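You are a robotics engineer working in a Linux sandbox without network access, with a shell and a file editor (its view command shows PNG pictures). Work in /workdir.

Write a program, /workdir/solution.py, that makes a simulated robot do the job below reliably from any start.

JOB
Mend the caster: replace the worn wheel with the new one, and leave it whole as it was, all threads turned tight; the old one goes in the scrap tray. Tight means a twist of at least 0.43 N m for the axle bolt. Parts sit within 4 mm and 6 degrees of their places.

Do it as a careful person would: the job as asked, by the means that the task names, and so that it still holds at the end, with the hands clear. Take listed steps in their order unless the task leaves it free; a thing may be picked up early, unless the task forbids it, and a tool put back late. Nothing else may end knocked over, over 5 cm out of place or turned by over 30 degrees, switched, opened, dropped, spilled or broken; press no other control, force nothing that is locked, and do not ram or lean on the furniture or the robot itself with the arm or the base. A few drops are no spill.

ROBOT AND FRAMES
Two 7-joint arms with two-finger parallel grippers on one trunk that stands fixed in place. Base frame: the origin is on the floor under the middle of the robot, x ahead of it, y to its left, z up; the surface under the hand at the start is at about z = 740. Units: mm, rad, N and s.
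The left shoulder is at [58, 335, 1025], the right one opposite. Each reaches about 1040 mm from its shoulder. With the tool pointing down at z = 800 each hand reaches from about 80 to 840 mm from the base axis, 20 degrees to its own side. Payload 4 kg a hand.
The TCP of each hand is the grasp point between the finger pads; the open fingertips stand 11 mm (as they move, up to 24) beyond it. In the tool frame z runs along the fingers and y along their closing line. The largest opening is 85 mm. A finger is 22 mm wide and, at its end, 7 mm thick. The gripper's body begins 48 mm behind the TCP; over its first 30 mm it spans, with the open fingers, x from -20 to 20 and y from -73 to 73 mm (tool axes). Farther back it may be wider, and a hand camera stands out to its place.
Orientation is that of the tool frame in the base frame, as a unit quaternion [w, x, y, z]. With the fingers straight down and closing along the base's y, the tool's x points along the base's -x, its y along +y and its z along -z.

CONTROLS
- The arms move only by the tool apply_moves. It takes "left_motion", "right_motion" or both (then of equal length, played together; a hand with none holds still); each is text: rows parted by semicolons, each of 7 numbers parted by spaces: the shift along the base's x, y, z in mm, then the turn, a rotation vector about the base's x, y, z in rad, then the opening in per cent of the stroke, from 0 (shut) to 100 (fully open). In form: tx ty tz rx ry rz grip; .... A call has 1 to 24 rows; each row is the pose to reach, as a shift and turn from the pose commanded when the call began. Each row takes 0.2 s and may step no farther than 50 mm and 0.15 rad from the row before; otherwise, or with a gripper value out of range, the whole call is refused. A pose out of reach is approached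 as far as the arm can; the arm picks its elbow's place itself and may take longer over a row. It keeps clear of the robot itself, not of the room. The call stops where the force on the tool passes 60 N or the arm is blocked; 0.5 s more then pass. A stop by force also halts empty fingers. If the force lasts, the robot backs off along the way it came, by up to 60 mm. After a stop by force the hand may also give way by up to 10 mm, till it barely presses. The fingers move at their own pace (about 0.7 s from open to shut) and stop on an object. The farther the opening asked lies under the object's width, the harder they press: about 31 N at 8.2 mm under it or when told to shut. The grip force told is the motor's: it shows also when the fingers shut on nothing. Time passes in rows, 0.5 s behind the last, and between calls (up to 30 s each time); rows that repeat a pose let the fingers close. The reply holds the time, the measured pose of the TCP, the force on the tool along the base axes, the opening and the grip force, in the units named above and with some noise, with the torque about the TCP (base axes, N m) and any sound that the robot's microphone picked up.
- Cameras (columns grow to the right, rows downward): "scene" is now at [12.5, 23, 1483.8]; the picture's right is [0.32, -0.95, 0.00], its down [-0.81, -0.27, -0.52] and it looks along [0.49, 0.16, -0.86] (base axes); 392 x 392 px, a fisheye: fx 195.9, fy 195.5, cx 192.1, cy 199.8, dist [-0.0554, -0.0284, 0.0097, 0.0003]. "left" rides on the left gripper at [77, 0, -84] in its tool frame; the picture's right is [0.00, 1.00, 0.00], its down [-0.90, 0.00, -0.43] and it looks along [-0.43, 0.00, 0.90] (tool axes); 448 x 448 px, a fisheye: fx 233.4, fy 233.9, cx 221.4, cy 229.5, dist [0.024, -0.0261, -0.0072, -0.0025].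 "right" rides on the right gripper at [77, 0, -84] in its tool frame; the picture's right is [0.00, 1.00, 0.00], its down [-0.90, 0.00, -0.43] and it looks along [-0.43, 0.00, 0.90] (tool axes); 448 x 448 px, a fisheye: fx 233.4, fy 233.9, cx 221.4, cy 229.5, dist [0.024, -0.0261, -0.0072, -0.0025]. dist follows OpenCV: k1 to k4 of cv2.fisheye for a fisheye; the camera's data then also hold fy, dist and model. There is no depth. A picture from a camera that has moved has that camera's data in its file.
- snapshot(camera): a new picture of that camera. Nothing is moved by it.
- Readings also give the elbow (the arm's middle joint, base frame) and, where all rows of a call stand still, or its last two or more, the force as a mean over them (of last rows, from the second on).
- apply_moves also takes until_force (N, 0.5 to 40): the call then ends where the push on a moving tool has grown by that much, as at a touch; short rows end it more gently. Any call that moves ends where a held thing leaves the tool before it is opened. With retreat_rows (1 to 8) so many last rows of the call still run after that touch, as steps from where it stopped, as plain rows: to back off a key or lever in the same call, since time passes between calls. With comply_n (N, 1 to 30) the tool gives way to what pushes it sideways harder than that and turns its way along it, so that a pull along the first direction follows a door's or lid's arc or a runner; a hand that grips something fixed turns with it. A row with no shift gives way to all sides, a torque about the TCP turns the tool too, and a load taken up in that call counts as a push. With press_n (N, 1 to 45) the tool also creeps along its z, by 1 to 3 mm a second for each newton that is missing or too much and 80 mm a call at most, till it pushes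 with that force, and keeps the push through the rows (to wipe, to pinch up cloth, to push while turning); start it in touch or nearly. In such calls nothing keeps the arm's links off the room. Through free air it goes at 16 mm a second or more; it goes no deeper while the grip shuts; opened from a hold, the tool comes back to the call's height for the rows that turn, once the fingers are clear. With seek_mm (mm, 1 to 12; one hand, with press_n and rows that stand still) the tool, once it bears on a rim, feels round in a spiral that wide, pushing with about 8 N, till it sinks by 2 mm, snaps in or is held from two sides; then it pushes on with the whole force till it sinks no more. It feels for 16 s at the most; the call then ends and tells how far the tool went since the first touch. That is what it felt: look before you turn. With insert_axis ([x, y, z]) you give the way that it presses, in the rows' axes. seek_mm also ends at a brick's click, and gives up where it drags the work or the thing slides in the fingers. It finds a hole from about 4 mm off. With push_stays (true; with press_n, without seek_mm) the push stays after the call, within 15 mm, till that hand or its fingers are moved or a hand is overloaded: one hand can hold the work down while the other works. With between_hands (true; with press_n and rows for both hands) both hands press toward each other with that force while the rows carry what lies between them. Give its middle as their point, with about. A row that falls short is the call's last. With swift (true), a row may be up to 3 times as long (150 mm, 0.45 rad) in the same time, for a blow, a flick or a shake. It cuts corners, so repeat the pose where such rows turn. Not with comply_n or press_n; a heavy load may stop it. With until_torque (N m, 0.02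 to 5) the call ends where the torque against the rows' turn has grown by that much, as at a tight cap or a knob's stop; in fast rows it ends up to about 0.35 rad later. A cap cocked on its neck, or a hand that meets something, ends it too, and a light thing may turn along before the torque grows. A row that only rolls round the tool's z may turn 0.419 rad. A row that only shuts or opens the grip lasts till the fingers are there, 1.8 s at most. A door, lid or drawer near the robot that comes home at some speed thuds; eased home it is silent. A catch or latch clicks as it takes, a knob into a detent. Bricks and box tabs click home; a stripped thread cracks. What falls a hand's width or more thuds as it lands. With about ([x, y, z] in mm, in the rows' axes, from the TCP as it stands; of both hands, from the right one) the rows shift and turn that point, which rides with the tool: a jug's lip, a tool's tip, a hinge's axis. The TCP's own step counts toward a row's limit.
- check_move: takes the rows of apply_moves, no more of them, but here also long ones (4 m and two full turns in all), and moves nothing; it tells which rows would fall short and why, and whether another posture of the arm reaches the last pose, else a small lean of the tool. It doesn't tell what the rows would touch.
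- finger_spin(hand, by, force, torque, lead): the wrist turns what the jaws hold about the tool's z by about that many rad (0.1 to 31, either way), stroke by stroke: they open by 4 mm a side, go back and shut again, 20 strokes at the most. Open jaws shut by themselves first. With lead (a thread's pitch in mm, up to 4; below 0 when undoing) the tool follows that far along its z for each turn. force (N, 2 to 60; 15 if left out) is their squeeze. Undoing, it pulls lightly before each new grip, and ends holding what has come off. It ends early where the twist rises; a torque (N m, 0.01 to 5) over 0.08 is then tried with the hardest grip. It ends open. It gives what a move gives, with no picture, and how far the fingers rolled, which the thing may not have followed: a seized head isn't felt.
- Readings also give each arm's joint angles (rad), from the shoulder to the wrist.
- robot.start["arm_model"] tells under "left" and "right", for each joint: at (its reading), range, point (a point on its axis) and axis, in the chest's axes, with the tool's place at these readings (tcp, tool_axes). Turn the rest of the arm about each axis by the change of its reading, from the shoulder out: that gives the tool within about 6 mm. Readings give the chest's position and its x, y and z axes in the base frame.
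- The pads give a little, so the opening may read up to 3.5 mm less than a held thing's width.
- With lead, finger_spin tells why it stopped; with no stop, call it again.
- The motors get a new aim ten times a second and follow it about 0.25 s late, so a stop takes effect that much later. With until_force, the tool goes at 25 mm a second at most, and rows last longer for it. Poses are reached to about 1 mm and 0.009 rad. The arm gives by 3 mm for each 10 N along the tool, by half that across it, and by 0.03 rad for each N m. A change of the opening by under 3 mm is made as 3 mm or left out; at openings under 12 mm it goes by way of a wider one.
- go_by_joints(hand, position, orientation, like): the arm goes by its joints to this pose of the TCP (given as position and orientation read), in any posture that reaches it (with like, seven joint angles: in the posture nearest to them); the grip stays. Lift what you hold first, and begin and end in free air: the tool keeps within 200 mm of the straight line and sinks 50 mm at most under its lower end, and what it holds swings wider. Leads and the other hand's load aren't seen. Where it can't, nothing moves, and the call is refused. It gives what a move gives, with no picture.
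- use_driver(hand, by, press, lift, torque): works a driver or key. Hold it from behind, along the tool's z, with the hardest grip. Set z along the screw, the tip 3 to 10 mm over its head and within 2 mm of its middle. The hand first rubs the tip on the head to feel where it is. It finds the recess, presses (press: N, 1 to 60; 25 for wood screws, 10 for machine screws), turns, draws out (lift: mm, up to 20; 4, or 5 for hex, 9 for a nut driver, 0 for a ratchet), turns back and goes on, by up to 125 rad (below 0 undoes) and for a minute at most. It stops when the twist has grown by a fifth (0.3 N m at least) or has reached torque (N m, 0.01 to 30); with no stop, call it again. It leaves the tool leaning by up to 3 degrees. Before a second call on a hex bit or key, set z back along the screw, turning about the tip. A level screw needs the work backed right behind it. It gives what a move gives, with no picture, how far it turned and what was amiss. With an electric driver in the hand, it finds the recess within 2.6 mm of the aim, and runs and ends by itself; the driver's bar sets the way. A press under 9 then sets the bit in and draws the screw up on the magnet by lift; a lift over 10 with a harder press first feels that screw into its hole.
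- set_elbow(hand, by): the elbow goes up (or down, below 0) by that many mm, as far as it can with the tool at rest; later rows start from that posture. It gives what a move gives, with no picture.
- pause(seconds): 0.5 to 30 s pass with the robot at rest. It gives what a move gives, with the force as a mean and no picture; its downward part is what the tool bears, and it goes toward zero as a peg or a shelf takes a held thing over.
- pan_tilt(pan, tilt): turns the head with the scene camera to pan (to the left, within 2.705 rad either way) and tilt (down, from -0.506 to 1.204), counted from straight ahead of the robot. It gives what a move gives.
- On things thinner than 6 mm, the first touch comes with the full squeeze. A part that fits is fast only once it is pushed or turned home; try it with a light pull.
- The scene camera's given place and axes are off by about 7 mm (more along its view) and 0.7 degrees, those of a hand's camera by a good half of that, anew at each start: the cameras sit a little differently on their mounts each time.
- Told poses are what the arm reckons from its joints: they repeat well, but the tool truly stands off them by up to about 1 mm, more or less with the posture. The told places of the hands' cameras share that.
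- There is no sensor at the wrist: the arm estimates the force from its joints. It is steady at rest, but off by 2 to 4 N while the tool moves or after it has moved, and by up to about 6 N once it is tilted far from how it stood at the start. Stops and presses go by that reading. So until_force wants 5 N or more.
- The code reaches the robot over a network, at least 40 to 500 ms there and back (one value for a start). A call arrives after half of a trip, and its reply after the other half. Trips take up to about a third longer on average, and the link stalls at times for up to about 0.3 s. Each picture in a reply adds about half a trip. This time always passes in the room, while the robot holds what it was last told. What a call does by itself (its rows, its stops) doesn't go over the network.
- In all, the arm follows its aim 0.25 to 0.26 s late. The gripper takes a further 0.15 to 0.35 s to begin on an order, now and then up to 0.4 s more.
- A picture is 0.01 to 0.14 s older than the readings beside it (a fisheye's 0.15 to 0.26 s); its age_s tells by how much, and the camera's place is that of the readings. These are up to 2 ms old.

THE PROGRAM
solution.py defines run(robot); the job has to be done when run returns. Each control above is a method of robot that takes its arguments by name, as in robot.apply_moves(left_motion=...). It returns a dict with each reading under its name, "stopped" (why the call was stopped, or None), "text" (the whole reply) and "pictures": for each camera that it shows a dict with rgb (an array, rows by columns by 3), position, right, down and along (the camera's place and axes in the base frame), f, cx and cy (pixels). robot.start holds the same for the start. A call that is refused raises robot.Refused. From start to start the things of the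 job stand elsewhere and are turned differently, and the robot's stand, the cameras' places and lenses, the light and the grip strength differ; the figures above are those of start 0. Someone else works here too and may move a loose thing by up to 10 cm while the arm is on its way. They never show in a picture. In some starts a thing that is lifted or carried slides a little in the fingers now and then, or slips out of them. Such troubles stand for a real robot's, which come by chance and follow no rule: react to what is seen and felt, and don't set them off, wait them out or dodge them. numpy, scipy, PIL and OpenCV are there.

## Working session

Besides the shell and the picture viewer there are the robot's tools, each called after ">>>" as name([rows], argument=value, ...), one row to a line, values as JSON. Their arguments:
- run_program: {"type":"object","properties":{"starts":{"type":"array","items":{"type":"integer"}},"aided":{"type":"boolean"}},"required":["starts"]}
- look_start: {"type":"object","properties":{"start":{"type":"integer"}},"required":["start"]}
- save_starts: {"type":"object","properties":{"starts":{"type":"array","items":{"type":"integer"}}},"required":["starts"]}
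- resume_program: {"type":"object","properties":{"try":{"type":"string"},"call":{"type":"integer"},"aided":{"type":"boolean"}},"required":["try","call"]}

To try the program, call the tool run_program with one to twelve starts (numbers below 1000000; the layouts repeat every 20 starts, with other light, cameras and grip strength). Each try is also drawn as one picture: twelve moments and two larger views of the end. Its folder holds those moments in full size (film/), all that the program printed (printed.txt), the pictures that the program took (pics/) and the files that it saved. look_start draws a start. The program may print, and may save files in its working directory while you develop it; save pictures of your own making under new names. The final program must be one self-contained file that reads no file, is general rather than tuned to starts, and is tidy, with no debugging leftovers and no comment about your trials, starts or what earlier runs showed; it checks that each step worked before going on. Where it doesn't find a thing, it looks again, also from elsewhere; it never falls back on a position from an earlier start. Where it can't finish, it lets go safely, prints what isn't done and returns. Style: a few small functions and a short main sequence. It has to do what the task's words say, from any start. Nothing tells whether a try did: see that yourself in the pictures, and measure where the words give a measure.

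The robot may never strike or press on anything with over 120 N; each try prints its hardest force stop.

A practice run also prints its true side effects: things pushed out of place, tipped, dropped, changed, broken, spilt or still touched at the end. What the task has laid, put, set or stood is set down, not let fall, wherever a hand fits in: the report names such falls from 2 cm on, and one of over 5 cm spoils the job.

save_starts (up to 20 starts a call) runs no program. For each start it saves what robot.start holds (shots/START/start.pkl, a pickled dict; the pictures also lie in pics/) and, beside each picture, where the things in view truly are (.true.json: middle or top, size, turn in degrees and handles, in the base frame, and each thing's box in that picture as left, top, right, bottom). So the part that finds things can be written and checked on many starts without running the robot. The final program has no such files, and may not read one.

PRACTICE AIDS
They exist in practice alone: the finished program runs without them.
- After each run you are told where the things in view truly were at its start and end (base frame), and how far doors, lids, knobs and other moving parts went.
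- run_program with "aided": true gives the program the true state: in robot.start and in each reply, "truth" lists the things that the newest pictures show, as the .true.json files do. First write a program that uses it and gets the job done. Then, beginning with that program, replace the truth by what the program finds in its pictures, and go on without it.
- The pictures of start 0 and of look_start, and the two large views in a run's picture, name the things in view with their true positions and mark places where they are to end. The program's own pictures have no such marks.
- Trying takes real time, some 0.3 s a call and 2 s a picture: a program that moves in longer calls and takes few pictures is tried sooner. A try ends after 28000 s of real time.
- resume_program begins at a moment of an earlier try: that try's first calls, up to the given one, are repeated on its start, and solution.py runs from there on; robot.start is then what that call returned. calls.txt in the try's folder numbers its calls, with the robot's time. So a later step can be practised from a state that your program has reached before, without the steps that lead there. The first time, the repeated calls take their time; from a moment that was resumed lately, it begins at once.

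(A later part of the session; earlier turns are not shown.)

```bash
cd /workdir && cat src/e_job.py
```

```text
# ---------------------------------------------------------------- the job

VANTAGES = [(480, -120, 0.0), (600, -380, 0.0), (560, 130, 0.6), (420, -330, -1.2), (420, 60, 1.6)]
HEIGHTS = {LEG.name: FORK_TOP, NEW_WHEEL.name: STAND_WHEEL + HALF_WHEEL, KEY.name: KEY_TOP, TRAY.name: TRAY_RIM}
KEY_GRIP, TIGHT = 17, 0.74


class Job:
    """The steps of the repair. Each of them may be begun again after a miss."""

    def __init__(self, robot):
        self.left, self.hand = Arm(robot, 'left'), Arm(robot, 'right')
        self.places, self.failed_carries, self.left_undone = {}, [], []
        self.overview = self.between_holes = self.key_azimuth = self.carry = self.front = None
        self.key_tip = KEY_LENGTH - KEY_GRIP

    def attempt(self, step, *arguments):
        for _ in range(5):
            try:
                return step(*arguments)
            except Miss as miss:
                print(f'{step.__name__}: {miss}')
                with suppress(Miss):
                    self.hand.back_off()
                    self.left.back_off()
        raise GiveUp(step.__name__)

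    # ------------------------------------------------------------ finding things

    def guesses(self, shape, height):
        """Where the thing was last seen, then where it shows from other sides."""
        if shape.name in self.places:
            yield at(self.places[shape.name], height)
        for x, y, azimuth in VANTAGES:
            seen = self.hand.look(np.array([x, y, TABLE]), 490, azimuth).find(shape, at(BENCH, height), 480)
            if seen.match > shape.least_match:
                yield seen.centre

    def sight(self, shape, guess, distance=170, reach=110):
        """Measures a thing near the guess from straight above; None if it is not there."""
        for _ in range(3):
            seen = self.hand.look(guess, distance).find(shape, guess, reach)
            if seen.match < shape.least_match:
                break
            if apart(seen.centre, guess) < 12 and seen.share > 0.55:
                self.places[shape.name] = seen.centre
                return seen
            guess = seen.centre
        return None

    def locate(self, shape, height=None, distance=170, reach=110):
        for guess in self.guesses(shape, height or HEIGHTS[shape.name]):
            seen = self.sight(shape, guess, distance, reach)
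            if seen:
                return seen
        raise Miss(f'the {shape.name} is not to be seen')

    def survey(self):
        self.left.park()
        self.hand.park()
        x, y, azimuth = VANTAGES[0]
        view = self.hand.look(np.array([x, y, TABLE]), 490, azimuth)
        self.hand.camera_gain = colour_gain(view)
        self.overview = View(view.picture, self.hand.camera_error, self.hand.camera_gain)
        for shape in (LEG, NEW_WHEEL, KEY, TRAY):
            seen = self.overview.find(shape, at(BENCH, HEIGHTS[shape.name]), 480)
            if seen.match > shape.least_match:
                self.places[shape.name] = seen.centre

    def calibrate(self):
        centre = self.locate(NEW_WHEEL).centre
        views = [self.hand.look(centre, distance, self.hand.outward(centre) + turn)
                 for distance, turn in ((170, -1.5), (260, -1.5), (260, 1.5), (170, 1.5))]
        self.hand.camera_error = mounting_error([(view, view.find(NEW_WHEEL, centre, 30)) for view in views])

    def find_bolt_hole(self):
        key = self.places[BOLT_HOLE.name] = self.locate(KEY).centre
        self.between_holes = at(self.locate(BOLT_HOLE, BLOCK_TOP, 220, 80).centre - key, 0)
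        expect(abs(np.linalg.norm(self.between_holes) - 61) < 8, 'the hole for the bolt is not beside the key')

    def find_key_hole(self, distance):
        """The two holes of the empty block look alike; they are told apart by how they lay at first."""
        block = self.locate(EMPTY_BLOCK, BLOCK_TOP, distance)
        onward = turned(UP * block.yaw) @ (-35, 50, 0)
        if onward @ self.between_holes < 0:
            self.places[EMPTY_BLOCK.name] = block.centre + onward
        return self.places[EMPTY_BLOCK.name]

    def free_spot(self):
        """A bare place on the bench, well away from everything, for the cover to wait."""
        points, hsv = self.overview.plan(BENCH, 120, 4)
        room = 4 * cv2.distanceTransform(np.uint8(cv2.blur(wood(hsv), (3, 3)) > 0.3), cv2.DIST_L2, 5)
        room = np.minimum(room, np.linalg.norm(points - at(self.places[KEY.name], TABLE), axis=2) - 70)
        wish = at((self.places[LEG.name] + self.places[KEY.name]) / 2, TABLE)
        worth = np.minimum(room, 100) - 0.15 * np.linalg.norm(points - wish, axis=2)
        return points.reshape(-1, 3)[worth.argmax()]

    def obstacles(self, caster):
        """What a level hand has to keep clear of, as upright cylinders: robot, room and work."""
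        def beside(x, y, radius, top):
            return (*(caster.centre + turned(UP * caster.yaw) @ (x, y, 0))[:2], radius, top)

        x, y, _ = caster.centre
        return [(0, 0, 60, 2000), (60, 330, 60, 1000), (60, -330, 60, 1000),
                (0, 0, 3000, TABLE - 5), (x, y + 1750, 1000, 2000), (x, y - 1750, 1000, 2000), (x + 700, y, 450, 1010),
                beside(-110, 0, 55, FORK_TOP + 6), beside(-30, 45, 5, FORK_TOP), beside(-30, -45, 5, FORK_TOP),
                (*self.places[KEY.name][:2], 60, KEY_TOP), (*self.places[TRAY.name][:2], 100, TRAY_RIM),
                (*self.places[COVER.name][:2], 15, TABLE + 18)]

    # ------------------------------------------------------------ a key or bolt that has fallen

    def stand_up(self, shape, hole, width, depth, length):
        """Stands the thing in the hole; the depth and length of its shaft count from the tool's point."""
        self.places[shape.name] = self.hand.last_held
        self.attempt(self.pick_fallen, shape, width)
        self.attempt(self.stand_in_hole, hole, depth, length)

    def pick_fallen(self, shape, width):
        hand = self.hand
        seen = self.locate(shape, TABLE + 7, 220)
        along = heading(seen.yaw)
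        grip, axes = seen.centre - 8 * along, frame(along - UP, along + UP)
        hand.open(width + 22)
        hand.shift(UP * 60)
        hand.swing(grip + UP * 170, axes)
        hand.move((grip + UP * 100, axes))
        expect(hand.touch(grip, axes), 'the fingers did not meet the bench')
        hand.shift(UP * 1.5)
        hand.grasp(width, shape.name)
        hand.move((grip + UP * 280, axes), step=25)

    def stand_in_hole(self, hole, depth, length):
        hand, out = self.hand, heading(self.hand.outward(hole))
        expect(hand.holding, 'it has fallen again')
        rim, axes = hole - depth * out + length * UP, frame(out - UP, -out - UP)
        hand.swing(at(rim, TABLE + 280), axes)
        hand.peck(rim, axes, -UP, 40)
        hand.back_off()

    # ------------------------------------------------------------ the cover

    def pull_cover(self):
        """A short tug gets the cover off before the loose holder can follow it."""
        hand = self.hand
        self.places[COVER.name] = self.locate(LEG).centre
        cover = self.locate(COVER, COVER_TOP, reach=20).centre
        hand.pick(cover + UP * 8, hand.over(cover), 25, 'cover')
        hand.rows([(0, 0, 22, 0, 0, 0)])
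        if hand.position[2] < COVER_TOP + 24:
            hand.rows([(0, 0, -z, 0, 0, 0) for z in range(2, 23, 4)])
            hand.release()
            raise Miss('the cover sticks')

    def lay_cover_down(self):
        hand = self.hand
        spot = self.places[COVER.name] = self.free_spot()
        if hand.holding:
            hand.travel(at(spot, TABLE + 50), hand.over(spot))
            expect(hand.touch(at(spot, TABLE + 20), hand.axes), 'the cover did not meet the bench')
            hand.release()

    def put_cover_on(self):
        hand = self.hand
        if not hand.holding:
            cover = self.locate(COVER, TABLE + 18, 220).centre
            hand.pick(cover + UP * 8, hand.over(cover), 25, 'cover')
        axle = self.locate(LEG).centre
        hand.travel(at(axle, COVER_TOP + 32), hand.over(axle))
        hand.settle(at(axle, COVER_TOP + 32), hand.over(axle))
        hand.touch(at(axle, COVER_TOP + 6), hand.over(axle))
        if hand.position[2] > COVER_TOP + 12:
            hand.rows([np.zeros(6)] * 3, press_n=8, seek_mm=2)
        hand.release()
        self.places[COVER.name] = axle

    def press_cover(self):
        hand = self.hand
        caster = self.locate(LEG)
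        cover = self.locate(COVER, COVER_TOP).centre
        hand.feel(cover)
        hand.rows([np.zeros(6)] * 6, press_n=42)
        if 'snap' not in str(hand.reply.get('heard')):
            hand.rows([(0, 0, -3, 0, 0, 0)] * 3)
        hand.rows([(0, 0, 40, 0, 0, 0)])
        gap = hand.feel(cover) - hand.feel(caster.centre - 32 * heading(caster.yaw))
        hand.shift(UP * 50)
        expect(gap < 0.9, 'the cover does not sit down on the fork')

    # ------------------------------------------------------------ the key

    def find_key(self):
        try:
            return self.locate(KEY)
        except Miss:
            self.stand_up(FALLEN_KEY, self.find_key_hole(220), 6, 16, 72)
            self.places[KEY.name] = self.places[EMPTY_BLOCK.name]
            return self.locate(KEY)

    def take_key(self):
        """Grips the handle by its sides, in line with the shaft however that leans in its hole."""
        hand, key = self.hand, self.find_key()
        hole = self.places.get(EMPTY_BLOCK.name, key.centre)
        shaft = unit(at(hole, BLOCK_TOP - 21) - key.centre) if apart(hole, key.centre) < 8 else -UP
        if self.key_azimuth is None:
            self.key_azimuth = nearest_half_turn(key.yaw, hand.outward(key.centre))
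        self.places[EMPTY_BLOCK.name], self.key_tip = key.centre, KEY_LENGTH - KEY_GRIP
        axes = frame(shaft, heading(nearest_half_turn(key.yaw, self.key_azimuth)))
        hand.pick(key.centre + KEY_GRIP * shaft, axes, 18, 'key')
        hand.draw_out(-48 * shaft)

    def return_key(self):
        if not self.hand.holding:
            self.take_key()
        hole = self.find_key_hole(300)
        self.hand.insert(hole, down(self.key_azimuth), self.key_tip, 42)
        expect(self.sight(KEY, at(hole, KEY_TOP), reach=20), 'the key does not stand in its block')

    def aim_key(self):
        """Brings the key over the bolt; gives the tool's place when the key's tip rests on the bolt's head."""
        hand = self.hand
        if not hand.holding:
            self.take_key()
        caster = self.locate(LEG, distance=240)
        beside = at(caster.centre - 18 * heading(caster.yaw), FORK_TOP)
        hand.travel(beside + UP * (self.key_tip + 22), hand.axes)
        expect(hand.touch(beside + UP * (self.key_tip - 6), hand.axes), 'the key did not meet the fork')
        self.key_tip = hand.position[2] - FORK_TOP
        head = at(caster.centre, hand.position[2] + BOLT_HEAD)
        hand.move((at(hand.position, head[2] + 10), hand.axes), (head + UP * 10, hand.axes))
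        return head

    def stroke(self, head, way, radius):
        """Turns the key in a spiral till it drops into the socket, then turns on; tells whether that did it."""
        hand, limit = self.hand, {'until_torque': 0.3} if way < 0 else {}
        hand.roll(wrap(hand.outward(head) - azimuth_of(hand.axes[:, 0])) - way * 2.2)
        hand.settle(head + UP * 8, hand.axes)
        weight, idle = hand.read('contact_force')[2], hand.read('ft_torque')[2]
        hand.touch(head - UP * 7, hand.axes)
        idle, stopped = (idle + hand.read('ft_torque')[2]) / 2, False
        if hand.position[2] > head[2] - 2.5:
            radii = radius * np.minimum(np.arange(1, 25) / 19, np.arange(23, -1, -1) / 5)
            spiral = [(*r * heading(i * TURN / 7), 0, 0, way * 0.12 * (i + 1)) for i, r in enumerate(radii)]
            stopped = hand.rows(spiral, press_n=4 + max(weight, 0), **limit)
        if hand.position[2] > head[2] - 2.5:
            hand.touch(at(hand.position, head[2] - 7), hand.axes, 7, step=2)
        if hand.position[2] > head[2] - 2.5:
            return False
        stopped = stopped or hand.roll(way * 1.5, 0.15, **limit)
        return way > 0 or stopped and self.twist_home(idle)

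    def twist_home(self, idle):
        """Turns on in small steps, reading the twist at rest; tells whether it has stayed high."""
        twists = [0.0]
        while len(twists) < 20 and np.mean(twists[-2:]) < TIGHT:
            self.hand.roll(-0.04)
            twists.append(self.hand.read('ft_torque')[2] - idle)
        self.hand.roll(0.1)
        return np.mean(twists[-2:]) >= TIGHT

    def draw_key(self, way):
        """Takes the twist off the key, which would hold it in the socket, and lifts it out."""
        clear = self.hand.position + UP * 12
        for _ in range(4):
            self.hand.roll(-way * 0.05)
            if not self.hand.touch(clear, self.hand.axes, 7):
                return self.hand.shift(UP * 30)
        raise Miss('the key sticks in the socket')

    def turn_bolt(self, way):
        for radius in (2, 2, 3.25, 3.25, 4.5):
            done = self.stroke(self.aim_key(), way, radius)
            self.draw_key(way)
            if done:
                return True
        return False

    def loosen_bolt(self):
        """Whether the bolt has come loose shows when the fingers run it out."""
        self.turn_bolt(1)

    def tighten_bolt(self):
        expect(self.turn_bolt(-1), 'the key does not turn the bolt tight')

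    # ------------------------------------------------------------ the bolt

    def feel_bolt(self):
        """The top of the bolt in the fork. A bolt that has fallen is first stood in there again."""
        for _ in range(2):
            axle = self.locate(LEG).centre
            height = self.hand.feel(axle)
            if height > BOLT_HEAD / 2:
                return axle + UP * height
            self.stand_up(FALLEN_BOLT, axle, 8, 20, 56)
        raise Miss('the bolt is not in the fork')

    def sight_bolt(self, hole):
        """The top of the bolt, if that stands in the block; the empty hole looks alike, but smaller."""
        seen = self.sight(BOLT, hole + UP * 28, 200, 15)
        return seen.centre if seen and seen.growth > -0.7 else None

    def park_bolt(self):
        """The hand does not follow the bolt up its thread, so that the head ends deep between the pads."""
        hand = self.hand
        if not hand.holding:
            axle = at(self.feel_bolt(), FORK_TOP)
            hand.pick(axle + UP * 25, hand.over(axle), 13, 'bolt')
            hand.spin(-31, -0.1)
        if not hand.holding:
            self.attempt(self.loosen_bolt)
            self.attempt(self.return_key)
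            raise Miss('the bolt did not come off its thread')
        hole = self.locate(BOLT_HOLE, BLOCK_TOP, 260).centre
        hand.insert(hole, hand.upright(hole + UP * 100), 82, 42)
        expect(self.sight_bolt(hole) is not None, 'the bolt does not stand in the block')

    def put_bolt_in(self):
        hand, hole = self.hand, self.places[BOLT_HOLE.name]
        if not hand.holding:
            top = self.sight_bolt(hole)
            if top is None:
                return self.feel_bolt()
            hand.pick(top + UP * 7, hand.over(top), 13, 'bolt')
            hand.draw_out(UP * 46)
        axle = self.locate(LEG, distance=200).centre
        return hand.insert(axle, hand.upright(axle + UP * 95), 77, 50)

    def run_bolt_down(self):
        hand, top = self.hand, self.feel_bolt()
        hand.pick(top + UP * 16, hand.over(top), 13, 'bolt')
        hand.spin(31, PITCH)
        expect(hand.feel(at(top, FORK_TOP)) < BOLT_HEAD + 2.5, 'the bolt does not take its thread')

    # ------------------------------------------------------------ the wheels

    def take_wheel(self, name, first, last, obstacles, crowding):
        """Plans for both arms; the left one leaves the right free to look, but must not be in its way."""
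        plans = [Carry(self.left, first, last, np.array(obstacles + crowding), self.failed_carries),
                 Carry(self.hand, first, last, np.array(obstacles), self.failed_carries)]
        plans[1].cost += 1
        self.carry = min(plans, key=lambda plan: plan.cost)
        self.failed_carries.append(self.carry)
        self.hand.park()
        self.carry.take(name)
        self.failed_carries.clear()

    def pull_worn_wheel(self):
        tray = at(self.locate(TRAY, distance=280).centre, TRAY_FLOOR + 56)
        wheel = self.locate(NEW_WHEEL).centre
        caster = self.locate(LEG)
        axle = at(caster.centre, FORK_WHEEL)
        pulled = axle + 85 * heading(caster.yaw)
        first = [(axle + UP * 150, 0, 40), (axle, 0, 40), (axle, 0, 0), (pulled, 0, 0), (pulled + UP * 110, 0.1, 0)]
        last = [(tray + UP * 120, 0.7, -12), (tray, 0.7, -12), (tray + UP * 60, 0.7, 50)]
        self.take_wheel('worn wheel', first, last, self.obstacles(caster) + [(*wheel[:2], 50, wheel[2])],
                        [(*wheel[:2], 70, 2000)])
        if self.carry.arm.touch(*self.carry.first[3], 10):
            self.carry.arm.touch(*self.carry.first[2])
            self.carry.arm.open(46)
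            raise Miss('the worn wheel sticks in the fork')
        self.places[GUARD.name] = at(pulled, FORK_WHEEL + HALF_WHEEL + 8)

    def scrap_worn_wheel(self):
        carry, arm = self.carry, self.carry.arm
        above, (position, axes), away = carry.last
        if arm.holding:
            if arm is self.left:
                self.hand.park()
            arm.move(carry.first[-1], *carry.middle, above, (position + UP * 30, axes), step=35)
            expect(arm.touch(position - UP * 20, axes), 'the worn wheel did not meet the tray')
            arm.open(85)
            arm.move((arm.position - 60 * axes[:, 2], axes), away, step=20)
            arm.shift(UP * 70)
            arm.park()
        tray = at(self.places[TRAY.name], TRAY_FLOOR + HALF_WHEEL)
        wheel = self.hand.look(tray, 280).find(SCRAP, tray, 60)
        if wheel.match < SCRAP.least_match:
            self.left_undone.append('scrap worn wheel')
        if arm is self.hand:
            self.places[GUARD.name] = wheel.centre + UP * (HALF_WHEEL + 8)

    def move_guard(self):
        hand = self.hand
        if not hand.holding:
            guard = self.locate(GUARD, self.places[GUARD.name][2], 210, 60).centre
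            azimuth = self.carry.start + np.pi if self.left.holding else hand.outward(guard)
            hand.pick(guard + UP * 13, down(azimuth), 56, 'guard')
            hand.draw_out(UP * 24)
        hub = self.locate(NEW_WHEEL, distance=215).centre
        hand.insert(hub, hand.over(hub), 41, 20)
        self.places[GUARD.name] = hub

    def change_over(self):
        """The left hand holds the worn wheel while its guard is taken; the right one first has to lay it down."""
        steps = [self.move_guard, self.scrap_worn_wheel]
        for step in steps if self.carry.arm is self.left else steps[::-1]:
            self.attempt(step)

    def take_new_wheel(self):
        caster = self.locate(LEG)
        wheel = at(self.locate(GUARD, STAND_WHEEL + HALF_WHEEL + 8).centre, STAND_WHEEL)
        self.front, axle = heading(caster.yaw), at(caster.centre, FORK_WHEEL)
        before = axle + 100 * self.front
        first = [(wheel + UP * 160, 0.1, 40), (wheel, 0.1, 40), (wheel, 0.1, 0), (wheel + UP * 110, 0.1, 0)]
        last = [(before + UP * 95, 0.04, 0), (before, 0.04, 0), (axle, 0.04, 0),
                (axle, 0.04, 40), (axle + UP * 150, 0.04, 40)]
        self.take_wheel('new wheel', first, last, self.obstacles(caster) + [(*wheel[:2], 12, wheel[2] - 8)], [])
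        self.carry.arm.shift(UP * 20, step=6)
        self.carry.arm.move(self.carry.first[-1], *self.carry.middle, self.carry.last[0], step=35)

    def level_wheel(self):
        """Rests a wheel that droops in the fingers on top of the fork, and grips it anew."""
        carry, arm = self.carry, self.carry.arm
        position, axes = rim_pose((at(self.places[LEG.name], FORK_TOP + HALF_WHEEL), 0.1, 0), carry.end, carry.flip)
        arm.move(carry.last[1], carry.last[0], (position + UP * 50, axes), step=30)
        arm.touch(position, axes, 12)
        arm.open(34)
        arm.grasp(2 * HALF_WHEEL - 1, 'new wheel')
        arm.move((position + UP * 30, axes), carry.last[0], step=20)

    def fit_new_wheel(self):
        """The wheel with its guard barely passes between the legs, so the hand tries it at several heights."""
        if not self.carry.arm.holding:
            self.take_new_wheel()
        if self.carry.droops():
            self.level_wheel()
        arm, (home, axes) = self.carry.arm, self.carry.last[2]
        arm.move((home + 100 * self.front + UP * 3, axes), step=30)
        arm.touch(home + 66 * self.front + UP * 3, axes, 8)
        for i in range(12):
            expect(not self.carry.droops(), 'the new wheel droops in the fingers')
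            rise = UP * 0.7 * ((i + 1) // 2) * (1 if i % 2 else -1)
            arm.move((home + (apart(arm.position, home) + 2.5) * self.front + rise, axes))
            arm.touch(home - 4 * self.front + rise, axes, 6)
            if apart(arm.position, home) < 22:
                arm.shift(self.front)
                arm.open(46)
                arm.move(self.carry.last[3], step=12)
                arm.move(self.carry.last[4], step=30)
                return arm.park()
        raise Miss('the new wheel does not go into the fork')

    def centre_new_wheel(self):
        """Nudges the wheel, by its guard, till its bore lies under the hole in the fork."""
        hand = self.hand
        for tolerance in (1.0, 1.3, 1.6, 2.0):
            caster = self.locate(LEG)
            wheel = hand.look(caster.centre, 170).find(NEW_WHEEL, at(caster.centre, FORK_WHEEL + HALF_WHEEL), 25)
            expect(wheel.match > 0.4, 'the new wheel is not in the fork')
            if apart(wheel.centre, caster.centre) < tolerance:
                return
            front = heading(caster.yaw)
            grip = caster.centre + front * ((wheel.centre - caster.centre) @ front) + UP * 7.5
            axes = down(nearest_half_turn(caster.yaw, hand.outward(caster.centre)))
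            hand.pick(grip, axes, 56, 'guard')
            hand.touch(at(caster.centre, grip[2]), axes, 8)
            hand.release()
        raise Miss('the new wheel is not centred in the fork')

    def clear_away(self):
        self.hand.park()


def run(robot):
    job = Job(robot)
    steps = [job.survey, job.calibrate, job.find_bolt_hole,
             job.pull_cover, job.lay_cover_down, job.loosen_bolt, job.return_key, job.park_bolt,
             job.pull_worn_wheel, job.change_over, job.fit_new_wheel, job.centre_new_wheel,
             job.put_bolt_in, job.run_bolt_down, job.tighten_bolt, job.return_key,
             job.put_cover_on, job.press_cover, job.clear_away]
    for number, step in enumerate(steps):
        try:
            job.attempt(step)
        except (GiveUp, robot.Refused):
            job.left_undone += [rest.__name__.replace('_', ' ') for rest in steps[number:]]
            job.hand.let_go()
            job.left.let_go()
            break
    if job.left_undone:
        print('Not done:', ', '.join(job.left_undone))
```

```bash
cd /workdir && cat src/c_see.py src/d_rim.py; cat dev/wrap.py; cat mk.sh ex.sh
```

```text
# ---------------------------------------------------------------- seeing

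Shape = namedtuple('Shape', 'name colour outline period least_match', defaults=[0.45])
Sighting = namedtuple('Sighting', 'centre yaw growth match share')


def circle(radius, spread=np.pi, count=72):
    """Points and normals of a circle, or of its part within the spread about the x axis."""
    return np.array([(radius * heading(a), heading(a)) for a in np.linspace(-spread, spread, count)])


def edge(start, end, count=20):
    """Points and normals of a straight edge with the inside on its left."""
    start, end = at(start, 0), at(end, 0)
    return np.array([(point, cross(unit(end - start), UP)) for point in np.linspace(start, end, count)])


def rectangle(length, width, x=0, y=0):
    corners = np.array([(1, -1), (1, 1), (-1, 1), (-1, -1), (1, -1)]) * (length / 2, width / 2) + (x, y)
    return np.concatenate([edge(a + (b - a) * 0.12, b + (a - b) * 0.12) for a, b in zip(corners, corners[1:])])


def tee(head, shaft, grip):
    """A lying key or bolt, pointing along x: length and width of its parts, and how far behind the grip the head ends."""
    return np.r_[rectangle(*head, -grip - head[0] / 2)[20:], rectangle(*shaft, shaft[0] / 2 - grip)[np.r_[:40, 60:80]]]


def tint(low, high, saturation):
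    """A shade that passes one half where a hue between low and high (degrees) is that saturated."""
    def shade(hsv):
        off = abs((hsv[..., 0] - (low + high) / 2 + 180) % 360 - 180) - (high - low) / 2
        return np.clip(0.5 + np.minimum(-off / 8, (hsv[..., 1] - saturation) * 4), 0, 1) * (hsv[..., 2] > 25)
    return shade


def steel(hsv):
    return np.clip(np.minimum(1.3 - hsv[..., 1] / 0.3, hsv[..., 2] / 100 - 0.6), 0, 1)


def dark(hsv):
    return np.clip(1.5 - hsv[..., 2] / 85, 0, 1)


def not_wood(hsv):
    return np.maximum(1 - tint(18, 50, 0.25)(hsv), orange(hsv))


red, orange, yellow = tint(-25, 12, 0.25), tint(8, 28, 0.48), tint(41, 75, 0.3)
wood, green = tint(18, 50, 0.15), tint(90, 170, 0.2)
TURN = 2 * np.pi
LEG = Shape('caster', steel, np.r_[circle(22.3, 1.45, 40), edge((0, 22.4), (-56, 28.8)), edge((-56, -28.8), (0, -22.4))], TURN)
COVER = Shape('bolt cover', red, circle(12.3), 0)
GUARD = Shape('thread guard', yellow, circle(28), 0)
NEW_WHEEL = Shape('new wheel', red, circle(DISC_RADIUS), 0)
KEY = Shape('hex key', orange, rectangle(80, 18), TURN / 2)
BOLT = Shape('axle bolt', steel, circle(6.5), 0)
BOLT_HOLE = Shape('hole for the bolt', dark, rectangle(9.5, 9.5), TURN / 4)
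EMPTY_BLOCK = Shape('tool block', dark, np.r_[rectangle(8.3, 8.3), rectangle(9.5, 9.5, -35, 50)], TURN)
TRAY = Shape('scrap tray', green, rectangle(170, 150), TURN / 2)
SCRAP = Shape('worn wheel', lambda hsv: 1 - green(hsv), circle(49), 0, 0.3)
FALLEN_KEY = Shape('fallen key', not_wood, tee((18, 80), (94, 6), 30), TURN, 0.6)
FALLEN_BOLT = Shape('fallen bolt', not_wood, tee((8, 11), (62, 6.5), 14), TURN, 0.6)


class View:
    """A picture and its camera, whose mounting error (shift, turn) and colour cast are taken out."""

    def __init__(self, picture, error, gain=1.0):
        told = np.array([picture['right'], picture['down'], picture['along']]).T
        self.position = picture['position'] + told @ error[:3]
        self.axes = told @ turned(error[3:])
        self.picture, self.rgb = picture, np.float32(picture['rgb'] * gain)

    def colours(self, points):
        """Hue, saturation and value at a two-dimensional array of points."""
        local = (points - self.position) @ self.axes
        radius = np.hypot(local[..., 0], local[..., 1]) + 1e-9
        angle = np.arctan2(radius, local[..., 2])
        scale = np.where(angle < 1.3, angle * np.polyval([*self.picture['dist'][::-1], 1], angle ** 2), 9) / radius
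        u = self.picture['cx'] + self.picture['f'] * scale * local[..., 0]
        v = self.picture['cy'] + self.picture['fy'] * scale * local[..., 1]
        rgb = cv2.remap(self.rgb, np.float32(u), np.float32(v), cv2.INTER_LINEAR)
        return cv2.cvtColor(rgb, cv2.COLOR_RGB2HSV)

    def plan(self, centre, cells, step):
        """The points of a level grid around the centre, and their colours."""
        x, y = np.mgrid[-cells:cells + 1, -cells:cells + 1] * step
        points = centre + np.dstack([x, y, 0 * x])
        return points, self.colours(points)

    def find(self, shape, near, half):
        """The best match for the shape in a level square around the point."""
        size = np.linalg.norm(shape.outline[:, 0], axis=1).max() + 4
        step = 1 if half < 150 else 2
        rim = int(size / step)
        points, hsv = self.plan(near, int(half / step) + rim, step)
        shade, best = np.float32(shape.colour(hsv)), (-1, near, 0)
        for yaw in np.arange(0, shape.period + 0.01, 3 / size):
            template = np.zeros((2 * rim + 1, 2 * rim + 1), np.float32)
            for side in (-1, 1):
                spots = (shape.outline[:, 0] + 2.5 * side * shape.outline[:, 1]) @ turned(UP * yaw).T
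                np.add.at(template, tuple(np.int32(np.round(spots.T[:2] / step)) + rim), -side / len(spots))
            _, match, _, (j, i) = cv2.minMaxLoc(cv2.matchTemplate(shade, template, cv2.TM_CCORR))
            if match > best[0]:
                best = match, points[i + rim, j + rim], yaw
        return self.fit(shape, *best)

    def fit(self, shape, match, centre, yaw):
        """Lays the outline onto the edges of its colour, and tells the share of it that fits."""
        growth = 0.0
        for width in (3.5, 2.0, 2.0):
            spokes, normals = (shape.outline[:, i] @ turned(UP * yaw).T for i in range(2))
            offsets = growth + np.arange(-width - 1, width + 1, 0.1)
            shade = shape.colour(self.colours((centre + spokes)[:, None] + offsets[:, None] * normals[:, None]))
            fall = -gaussian_filter1d(shade, 6, axis=1, order=1)[:, 10:-10]
            found, clear = offsets[10 + fall.argmax(1)], fall.max(1) > 0.012
            model = np.c_[normals[:, :2], np.cross(spokes, normals)[:, 2] / 30, np.ones(len(found))]
            change = least_squares(lambda x: np.r_[(model @ x - found)[clear], 0.1 * x], np.zeros(4),
                                   loss='soft_l1', f_scale=0.2).x
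            centre, yaw, growth = centre + at(change, 0), yaw + change[2] / 30, change[3]
        return Sighting(centre, yaw, growth, match, np.mean(clear & (abs(model @ change - found) < 1)))


def colour_gain(view):
    """Factors for red, green and blue that give the bench its usual colour."""
    hsv = view.plan(BENCH, 60, 4)[1]
    usual = np.median(hsv[wood(hsv) > 0.5], axis=0).reshape(1, 1, 3)
    return np.array([185, 158, 117]) / cv2.cvtColor(usual, cv2.COLOR_HSV2RGB).ravel()


def mounting_error(sightings):
    """The camera's error that makes views of the new wheel from several sides agree."""
    def misfit(x):
        radii = []
        for view, seen in sightings:
            true = View(view.picture, x[:6])
            rim = seen.centre + circle(DISC_RADIUS + seen.growth)[::9, 0]
            rays = (rim - view.position) @ view.axes @ true.axes.T
            points = true.position + rays * (seen.centre[2] - true.position[2]) / rays[:, 2:]
            radii += [apart(point, x[6:]) - DISC_RADIUS for point in points]
        return np.r_[radii, x[:3] / 15, x[3:6] * 40]

    result = least_squares(misfit, np.r_[np.zeros(6), sightings[0][1].centre[:2]], x_scale='jac')
    expect(abs(result.fun[:-6]).max() < 1.5, 'the views of the new wheel do not agree')
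    return result.x[:6]


# ---------------------------------------------------------------- carrying a wheel by its rim

# The hand as balls (x, y, z, radius in the tool frame), and how far the joints turn.
HAND = np.array([(x, sign * y, z, r) for sign in (-1, 1)
                 for x, y, z, r in [(0, 22, -5, 11), (0, 34, -35, 14), (0, 50, -60, 18), (0, 50, -85, 18), (60, 27, -168, 22)]]
                + [(0, 0, -z, 46) for z in range(110, 290, 35)] + [(0, 0, -310, 55), (80, 0, -88, 24), (62, 0, -120, 18)])
JOINT_RANGE = np.array([9, 2.2, 9, 2.53, 3.05, 2.04, 3.05])


def rim_pose(station, azimuth, flip):
    """The tool's pose for a wheel's centre, the hand's pitch and its distance from the grip."""
    centre, pitch, back = station
    axes = frame(-heading(azimuth) * np.cos(pitch) - UP * np.sin(pitch), flip * cross(UP, heading(azimuth)))
    return centre - (56 + back) * axes[:, 2], axes


def strain(side, pose, obstacles):
    """Grows steeply as the arm nears its limits or the hand an upright cylinder (x, y, radius, top)."""
    joints, _, wrist = posture(side, *pose)
    span = np.linalg.norm(wrist - shoulder(side))
    balls = (pose[0] + HAND[:, :3] @ pose[1].T)[:, None]
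    beside = np.linalg.norm(balls[..., :2] - obstacles[:, :2], axis=2) - obstacles[:, 2]
    above = balls[..., 2] - obstacles[:, 3]
    gaps = (np.hypot(beside.clip(0), above.clip(0)) - HAND[:, 3:]).min(0)
    margins = np.r_[gaps, 100 * (JOINT_RANGE - abs(joints)), 725 - span]
    return np.exp(-margins.clip(-200) / 12).sum()


class Carry:
    """The easiest way for an arm to take a wheel through some stations, over a middle one, and on through others."""

    def __init__(self, arm, first, last, obstacles, failed):
        middle = [tuple(a + (b - a) * t for a, b in zip(first[-1], last[0])) for t in (1 / 3, 2 / 3)]
        azimuths = np.radians(np.arange(70, 311, 5))
        i, j = np.indices((len(azimuths), len(azimuths)))
        self.arm, self.cost = arm, np.inf
        for flip in (-1, 1):
            start, one, two, end = (
                np.array([sum(strain(arm.side, rim_pose(s, a, flip), obstacles) for s in group) for a in azimuths])
                for group in (first, middle[:1], middle[1:], last))
            start += sum(4 * (abs(azimuths - plan.start) < 0.4) for plan in failed if plan.arm is arm)
            costs = start[i] + one[(2 * i + j + 1) // 3] + two[(i + 2 * j + 1) // 3] + end[j] + 0.002 * abs(i - j)
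            if costs.min() < self.cost:
                self.cost, self.flip = costs.min(), flip
                self.start, self.end = azimuths[i.flat[costs.argmin()]], azimuths[j.flat[costs.argmin()]]
        self.first = [rim_pose(s, self.start, self.flip) for s in first]
        self.middle = [rim_pose(s, a, self.flip) for s, a in zip(middle, np.linspace(self.start, self.end, 4)[1:])]
        self.last = [rim_pose(s, self.end, self.flip) for s in last]

    def take(self, name):
        """Comes down in front of the wheel and grips its rim."""
        above, before, grip = self.first[:3]
        self.arm.open(46)
        self.arm.swing(*above)
        expect(self.arm.can_follow(self.first + self.middle + self.last), f'the way for the {name} is out of reach')
        self.arm.move(before, step=30)
        self.arm.settle(*before)
        expect(not self.arm.touch(*grip, 8), f'the fingers met something before the {name}')
        self.arm.grasp(2 * HALF_WHEEL - 1, name)

    def droops(self):
        """A wheel that rolls down between the pads forces them apart."""
        return self.arm.read('finger_gap') > 2 * HALF_WHEEL - 0.7




# ---- development log
import traceback as _tb
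_LOG=open('log.txt','w'); _T={}; _ST={'clock':0,'n':0}
def _l(*a): print(*a,file=_LOG,flush=True)
def _f(v,n=1): return '['+' '.join('%.*f'%(n,x) for x in v)+']'
class _Robot:
    def __init__(s,r): s.r=r; s.start=r.start; s.Refused=r.Refused
    def __getattr__(s,name):
        def call(**k):
            x=getattr(s.r,name)(**k); _ST['clock']=x.get('clock',_ST['clock']); _ST['n']+=1
            if name=='snapshot':
                for t in x.get('truth',[]):
                    if 'centre' in t: _T[t['name']]=t
                _l('  #%d snap'%_ST['n'],'; '.join('%s %s y%.0f t%.0f'%(t['name'][-9:],_f(t['centre'],0),t['yaw'],t['tilt']) for t in x.get('truth',[]) if 'centre' in t and t['name'] not in('leaflet','wheel stand','scrap tray')))
            elif name=='check_move': _l('  #%d check %s'%(_ST['n'],x['text'][:150]))
            elif name!='pause':
                h=k.get('hand') or ('left' if 'left_motion' in k else 'right')
                o={a:b for a,b in k.items() if a not in('left_motion','right_motion','hand','position','orientation','like')}
                _l('  #%d %.0f %s %s %s F%s tz%.2f gap%.1f q7 %.2f %s %s'%(_ST['n'],x['clock'],h[0],name if name!='apply_moves' else '',_f(x[h+'_position']),_f(x[h+'_contact_force'],0),x[h+'_ft_torque'][2],x[h+'_finger_gap'],x[h+'_joint angles'][6],o or '',(x['stopped'] or '')[:90]),
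                   ' '.join('%s=%s'%(a,b) for a,b in x.items() if 'sound' in a or 'heard' in a))
            return x
        return call
_attempt=Job.attempt
def _att(self,step,*a):
    _l('== %s %.0f'%(step.__name__,_ST['clock'])); return _attempt(self,step,*a)
Job.attempt=_att
_find=View.find
def _fi(self,shape,*a,**k):
    s=_find(self,shape,*a,**k); _l('    see %s %s y%.0f g%.1f m%.2f s%.2f'%(shape.name,_f(s.centre),np.degrees(s.yaw),s.growth,s.match,s.share)); return s
View.find=_fi
_print=print
def print(*a,**k):
    if 'file' not in k: _print('!!',*a,file=_LOG,flush=True); a=('t%.0f'%_ST['clock'],*a)
    _print(*a,**k)
_run=run
def run(robot):
    try: _run(_Robot(robot))
    except Exception: print(_tb.format_exc()[-500:])
    print('end')
cd /workdir; cat src/*.py > solution.py; [ "$1" = final ] || cat dev/wrap.py >> solution.py; python -m pyflakes solution.py 2>/dev/null; python -c "import ast;ast.parse(open('solution.py').read())"; wc -l solution.py
cd /workdir; cat src/*.py dev/exlib.py $1 > solution.py
```

>>> run_program(starts=[0,14,16,17,3,5,7,9,15,1], aided=true)

```text
start 0: the program ran to its end; ended at 940 s after 428 calls; force stops 0; side effects: none; picture: runs/055_start0/film.png
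truly, at the start (base frame, mm): caster holder middle [491.0, 82.0, 799.0], turned -90.0 degrees; new wheel middle [459.0, -175.0, 809.0], turned -93.0 degrees; thread guard middle [436.0, 83.0, 834.0], turned -90.0 degrees; bolt cover middle [436.0, 83.0, 863.0], turned -90.0 degrees; worn wheel middle [436.0, 83.0, 826.0], turned -90.0 degrees; scrap tray top [460.0, 330.0, 744.0], turned -90.0 degrees; scrap tray middle [460.0, 330.0, 760.0], turned -90.0 degrees; wheel stand middle [459.0, -175.0, 770.0], turned -93.0 degrees; hex key middle [517.0, -359.0, 804.0], turned -65.0 degrees
truly, at the end (base frame, mm): caster holder middle [491.0, 82.0, 799.0], turned -90.0 degrees; new wheel middle [436.0, 82.0, 826.0], turned -51.0 degrees; thread guard middle [437.0, 82.0, 834.0], turned -71.0 degrees; axle bolt middle [436.0, 82.0, 827.0], turned 115.0 degrees; bolt cover middle [344.0, -68.0, 749.0], turned -107.0 degrees; worn wheel middle [457.0, 315.0, 758.0], turned -52.0 degrees; scrap tray top [460.0, 330.0, 744.0], turned -90.0 degrees; wheel stand middle [459.0, -175.0, 770.0], turned -93.0 degrees
t735 return_key: it slipped out of the fingers
t814 pick_fallen: the fallen key is not to be seen
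t845 pick_fallen: the fallen key is not to be seen
t877 pick_fallen: the fallen key is not to be seen
t908 pick_fallen: the fallen key is not to be seen
t940 pick_fallen: the fallen key is not to be seen
t940 Not done: return key, put cover on, press cover, clear away
t940 end

start 14: the program ran to its end; ended at 846 s after 297 calls; force stops 0; side effects: none; picture: runs/055_start14/film.png
truly, at the start (base frame, mm): caster holder middle [519.0, -42.0, 799.0], turned -64.0 degrees; new wheel middle [540.0, -292.0, 809.0], turned -80.0 degrees; thread guard middle [469.0, -65.0, 834.0], turned -64.0 degrees; bolt cover middle [469.0, -65.0, 863.0], turned -64.0 degrees; worn wheel middle [469.0, -65.0, 826.0], turned -64.0 degrees; scrap tray top [460.0, 230.0, 744.0], turned -90.0 degrees; scrap tray middle [460.0, 230.0, 760.0], turned -90.0 degrees; leaflet middle [777.0, 24.0, 873.0], turned -97.0 degrees; wheel stand middle [540.0, -292.0, 770.0], turned -80.0 degrees; hex key middle [606.0, -461.0, 804.0], turned -67.0 degrees
truly, at the end (base frame, mm): caster holder middle [519.0, -42.0, 799.0], turned -64.0 degrees; new wheel middle [470.0, -65.0, 826.0], turned -29.0 degrees; thread guard middle [470.0, -65.0, 834.0], turned -21.0 degrees; bolt cover middle [469.0, -65.0, 863.0], turned -65.0 degrees; worn wheel middle [456.0, 223.0, 758.0], turned -9.0 degrees; scrap tray top [460.0, 230.0, 744.0], turned -90.0 degrees; hex key middle [605.0, -462.0, 804.0], turned -67.0 degrees
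t846 end

start 16: the program ran to its end; ended at 926 s after 349 calls; force stops 0; side effects: none; picture: runs/055_start16/film.png
truly, at the start (base frame, mm): caster holder middle [492.0, -25.0, 799.0], turned -86.0 degrees; new wheel middle [502.0, -274.0, 809.0], turned -86.0 degrees; thread guard middle [437.0, -29.0, 834.0], turned -86.0 degrees; bolt cover middle [437.0, -29.0, 863.0], turned -86.0 degrees; worn wheel middle [437.0, -29.0, 826.0], turned -86.0 degrees; scrap tray top [410.0, 230.0, 744.0], turned -90.0 degrees; scrap tray middle [410.0, 230.0, 760.0], turned -90.0 degrees; wheel stand middle [502.0, -274.0, 770.0], turned -86.0 degrees; hex key middle [552.0, -441.0, 804.0], turned -71.0 degrees; tool block middle [568.0, -425.0, 765.0], turned -71.0 degrees; leaflet middle [754.0, -103.0, 873.0], turned -87.0 degrees
truly, at the end (base frame, mm): caster holder middle [491.0, -26.0, 799.0], turned -86.0 degrees; new wheel middle [436.0, -31.0, 826.0], turned -50.0 degrees; thread guard middle [435.0, -31.0, 834.0], turned -67.0 degrees; bolt cover middle [436.0, -31.0, 863.0], turned -81.0 degrees; worn wheel middle [405.0, 215.0, 758.0], turned -40.0 degrees; scrap tray top [410.0, 230.0, 744.0], turned -90.0 degrees; hex key middle [552.0, -443.0, 804.0], turned -71.0 degrees
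t926 end

start 17: the program ran to its end; ended at 843 s after 356 calls; force stops 0; side effects: none; picture: runs/055_start17/film.png
truly, at the start (base frame, mm): caster holder middle [478.0, -25.0, 799.0], turned -138.0 degrees; new wheel middle [400.0, -251.0, 809.0], turned -84.0 degrees; thread guard middle [441.0, 16.0, 834.0], turned -138.0 degrees; bolt cover middle [441.0, 16.0, 863.0], turned -138.0 degrees; worn wheel middle [441.0, 16.0, 826.0], turned -138.0 degrees; scrap tray top [460.0, 230.0, 744.0], turned -90.0 degrees; scrap tray middle [460.0, 230.0, 760.0], turned -90.0 degrees; hex key middle [564.0, -348.0, 804.0], turned -115.0 degrees; wheel stand middle [400.0, -251.0, 770.0], turned -84.0 degrees; tool block middle [586.0, -348.0, 765.0], turned -115.0 degrees; leaflet middle [783.0, 46.0, 873.0], turned -97.0 degrees
truly, at the end (base frame, mm): caster holder middle [477.0, -25.0, 799.0], turned -138.0 degrees; new wheel middle [441.0, 15.0, 826.0], turned -38.0 degrees; thread guard middle [441.0, 16.0, 834.0], turned -110.0 degrees; bolt cover middle [441.0, 16.0, 863.0], turned -147.0 degrees; worn wheel middle [453.0, 215.0, 758.0], turned -103.0 degrees; scrap tray top [460.0, 230.0, 744.0], turned -90.0 degrees; hex key middle [564.0, -349.0, 804.0], turned -114.0 degrees
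t99 loosen_bolt: the key did not meet the fork
t107 loosen_bolt: the key did not meet the fork
t115 loosen_bolt: the key did not meet the fork
t122 loosen_bolt: the key did not meet the fork
t455 fit_new_wheel: the arm finds no way to a pose
t843 end

start 3: the program ran to its end; ended at 830 s after 328 calls; force stops 0; side effects: none; picture: runs/055_start3/film.png
truly, at the start (base frame, mm): caster holder middle [606.0, 6.0, 799.0], turned -117.0 degrees; new wheel middle [528.0, -197.0, 809.0], turned -68.0 degrees; thread guard middle [557.0, 31.0, 834.0], turned -117.0 degrees; bolt cover middle [557.0, 31.0, 863.0], turned -117.0 degrees; worn wheel middle [557.0, 31.0, 826.0], turned -117.0 degrees; scrap tray top [560.0, 280.0, 744.0], turned -90.0 degrees; wheel stand middle [528.0, -197.0, 770.0], turned -68.0 degrees; scrap tray middle [560.0, 280.0, 760.0], turned -90.0 degrees; hex key middle [644.0, -408.0, 804.0], turned -86.0 degrees; tool block middle [663.0, -397.0, 765.0], turned -86.0 degrees; leaflet middle [872.0, -40.0, 873.0], turned -86.0 degrees
truly, at the end (base frame, mm): caster holder middle [606.0, 6.0, 799.0], turned -117.0 degrees; new wheel middle [558.0, 32.0, 826.0], turned -33.0 degrees; thread guard middle [557.0, 32.0, 834.0], turned -90.0 degrees; bolt cover middle [557.0, 31.0, 863.0], turned -118.0 degrees; worn wheel middle [552.0, 267.0, 758.0], turned -82.0 degrees; scrap tray top [560.0, 280.0, 744.0], turned -90.0 degrees; hex key middle [643.0, -410.0, 804.0], turned -85.0 degrees
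t830 end

start 5: the program ran to its end; ended at 978 s after 378 calls; force stops 0; side effects: none; picture: runs/055_start5/film.png
truly, at the start (base frame, mm): caster holder middle [615.0, -107.0, 799.0], turned -89.0 degrees; new wheel middle [512.0, -294.0, 809.0], turned -99.0 degrees; thread guard middle [560.0, -108.0, 834.0], turned -89.0 degrees; bolt cover middle [560.0, -108.0, 863.0], turned -89.0 degrees; worn wheel middle [560.0, -108.0, 826.0], turned -89.0 degrees; scrap tray top [560.0, 180.0, 744.0], turned -90.0 degrees; wheel stand middle [512.0, -294.0, 770.0], turned -99.0 degrees; scrap tray middle [560.0, 180.0, 760.0], turned -90.0 degrees; hex key middle [637.0, -452.0, 804.0], turned -93.0 degrees; tool block middle [658.0, -443.0, 765.0], turned -93.0 degrees
truly, at the end (base frame, mm): caster holder middle [615.0, -107.0, 799.0], turned -89.0 degrees; new wheel middle [560.0, -107.0, 826.0], turned -71.0 degrees; thread guard middle [560.0, -108.0, 834.0], turned -64.0 degrees; bolt cover middle [560.0, -108.0, 863.0], turned -88.0 degrees; worn wheel middle [554.0, 175.0, 758.0], turned -49.0 degrees; scrap tray top [561.0, 180.0, 744.0], turned -90.0 degrees; hex key middle [637.0, -452.0, 804.0], turned -94.0 degrees
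t978 end

start 7: the program ran to its end; ended at 909 s after 325 calls; force stops 0; side effects: none; picture: runs/055_start7/film.png
truly, at the start (base frame, mm): caster holder middle [596.0, 12.0, 799.0], turned -119.0 degrees; new wheel middle [625.0, -210.0, 809.0], turned -113.0 degrees; thread guard middle [548.0, 38.0, 834.0], turned -119.0 degrees; bolt cover middle [548.0, 38.0, 863.0], turned -119.0 degrees; worn wheel middle [548.0, 38.0, 826.0], turned -119.0 degrees; scrap tray top [560.0, 280.0, 744.0], turned -90.0 degrees; scrap tray middle [560.0, 280.0, 760.0], turned -90.0 degrees; wheel stand middle [625.0, -210.0, 770.0], turned -113.0 degrees
truly, at the end (base frame, mm): caster holder middle [594.0, 10.0, 799.0], turned -117.0 degrees; new wheel middle [545.0, 36.0, 826.0], turned -88.0 degrees; thread guard middle [544.0, 36.0, 834.0], turned -103.0 degrees; bolt cover middle [545.0, 36.0, 863.0], turned -118.0 degrees; worn wheel middle [555.0, 270.0, 758.0], turned -78.0 degrees; scrap tray top [561.0, 281.0, 744.0], turned -90.0 degrees
t908 end

start 9: the program ran to its end; ended at 800 s after 344 calls; force stops 0; side effects: none; picture: runs/055_start9/film.png
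truly, at the start (base frame, mm): caster holder middle [523.0, -7.0, 799.0], turned -97.0 degrees; new wheel middle [557.0, -176.0, 809.0], turned -90.0 degrees; thread guard middle [468.0, 0.0, 834.0], turned -97.0 degrees; bolt cover middle [468.0, 0.0, 863.0], turned -97.0 degrees; worn wheel middle [468.0, 0.0, 826.0], turned -97.0 degrees; scrap tray top [460.0, 230.0, 744.0], turned -90.0 degrees; wheel stand middle [557.0, -176.0, 770.0], turned -90.0 degrees; hex key middle [480.0, -422.0, 804.0], turned -125.0 degrees; scrap tray middle [460.0, 230.0, 760.0], turned -90.0 degrees; leaflet middle [788.0, -119.0, 873.0], turned -90.0 degrees; tool block middle [502.0, -425.0, 765.0], turned -125.0 degrees
truly, at the end (base frame, mm): caster holder middle [522.0, -8.0, 799.0], turned -96.0 degrees; new wheel middle [467.0, -2.0, 826.0], turned -57.0 degrees; thread guard middle [467.0, -2.0, 834.0], turned -73.0 degrees; bolt cover middle [467.0, -2.0, 863.0], turned -97.0 degrees; worn wheel middle [456.0, 217.0, 758.0], turned -55.0 degrees; scrap tray top [460.0, 230.0, 744.0], turned -90.0 degrees; hex key middle [481.0, -422.0, 804.0], turned -125.0 degrees; tool block middle [502.0, -427.0, 765.0], turned -126.0 degrees
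t800 end

start 15: the program ran to its end; ended at 782 s after 310 calls; force stops 0; side effects: none; picture: runs/055_start15/film.png
truly, at the start (base frame, mm): caster holder middle [538.0, -89.0, 799.0], turned -106.0 degrees; new wheel middle [318.0, -163.0, 809.0], turned -99.0 degrees; thread guard middle [485.0, -74.0, 834.0], turned -106.0 degrees; bolt cover middle [485.0, -74.0, 863.0], turned -106.0 degrees; worn wheel middle [485.0, -74.0, 826.0], turned -106.0 degrees; scrap tray top [460.0, 180.0, 744.0], turned -90.0 degrees; hex key middle [564.0, -447.0, 804.0], turned -104.0 degrees; scrap tray middle [460.0, 180.0, 760.0], turned -90.0 degrees; tool block middle [586.0, -443.0, 765.0], turned -104.0 degrees; wheel stand middle [318.0, -163.0, 770.0], turned -99.0 degrees; leaflet middle [778.0, -20.0, 873.0], turned -94.0 degrees
truly, at the end (base frame, mm): caster holder middle [537.0, -90.0, 799.0], turned -106.0 degrees; new wheel middle [485.0, -75.0, 826.0], turned -75.0 degrees; thread guard middle [485.0, -74.0, 834.0], turned -69.0 degrees; bolt cover middle [484.0, -75.0, 863.0], turned -106.0 degrees; worn wheel middle [448.0, 178.0, 758.0], turned -74.0 degrees; scrap tray top [460.0, 180.0, 744.0], turned -90.0 degrees; hex key middle [565.0, -446.0, 804.0], turned -103.0 degrees
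t782 end

start 1: the program ran to its end; ended at 821 s after 308 calls; force stops 0; side effects: none; picture: runs/055_start1/film.png
truly, at the start (base frame, mm): caster holder middle [416.0, 11.0, 799.0], turned -92.0 degrees; new wheel middle [485.0, -185.0, 809.0], turned -89.0 degrees; thread guard middle [361.0, 13.0, 834.0], turned -92.0 degrees; bolt cover middle [361.0, 13.0, 863.0], turned -92.0 degrees; worn wheel middle [361.0, 13.0, 826.0], turned -92.0 degrees; scrap tray top [460.0, 280.0, 744.0], turned -90.0 degrees; scrap tray middle [460.0, 280.0, 760.0], turned -90.0 degrees; hex key middle [474.0, -333.0, 804.0], turned -114.0 degrees; wheel stand middle [485.0, -185.0, 770.0], turned -89.0 degrees; tool block middle [496.0, -332.0, 765.0], turned -114.0 degrees; leaflet middle [719.0, -10.0, 873.0], turned -73.0 degrees
truly, at the end (base frame, mm): caster holder middle [416.0, 11.0, 799.0], turned -92.0 degrees; new wheel middle [362.0, 13.0, 826.0], turned -58.0 degrees; thread guard middle [362.0, 14.0, 834.0], turned -73.0 degrees; bolt cover middle [361.0, 13.0, 863.0], turned -89.0 degrees; worn wheel middle [454.0, 267.0, 758.0], turned -52.0 degrees; scrap tray top [460.0, 280.0, 744.0], turned -90.0 degrees; hex key middle [475.0, -332.0, 804.0], turned -114.0 degrees; tool block middle [497.0, -333.0, 765.0], turned -114.0 degrees
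t821 end
```

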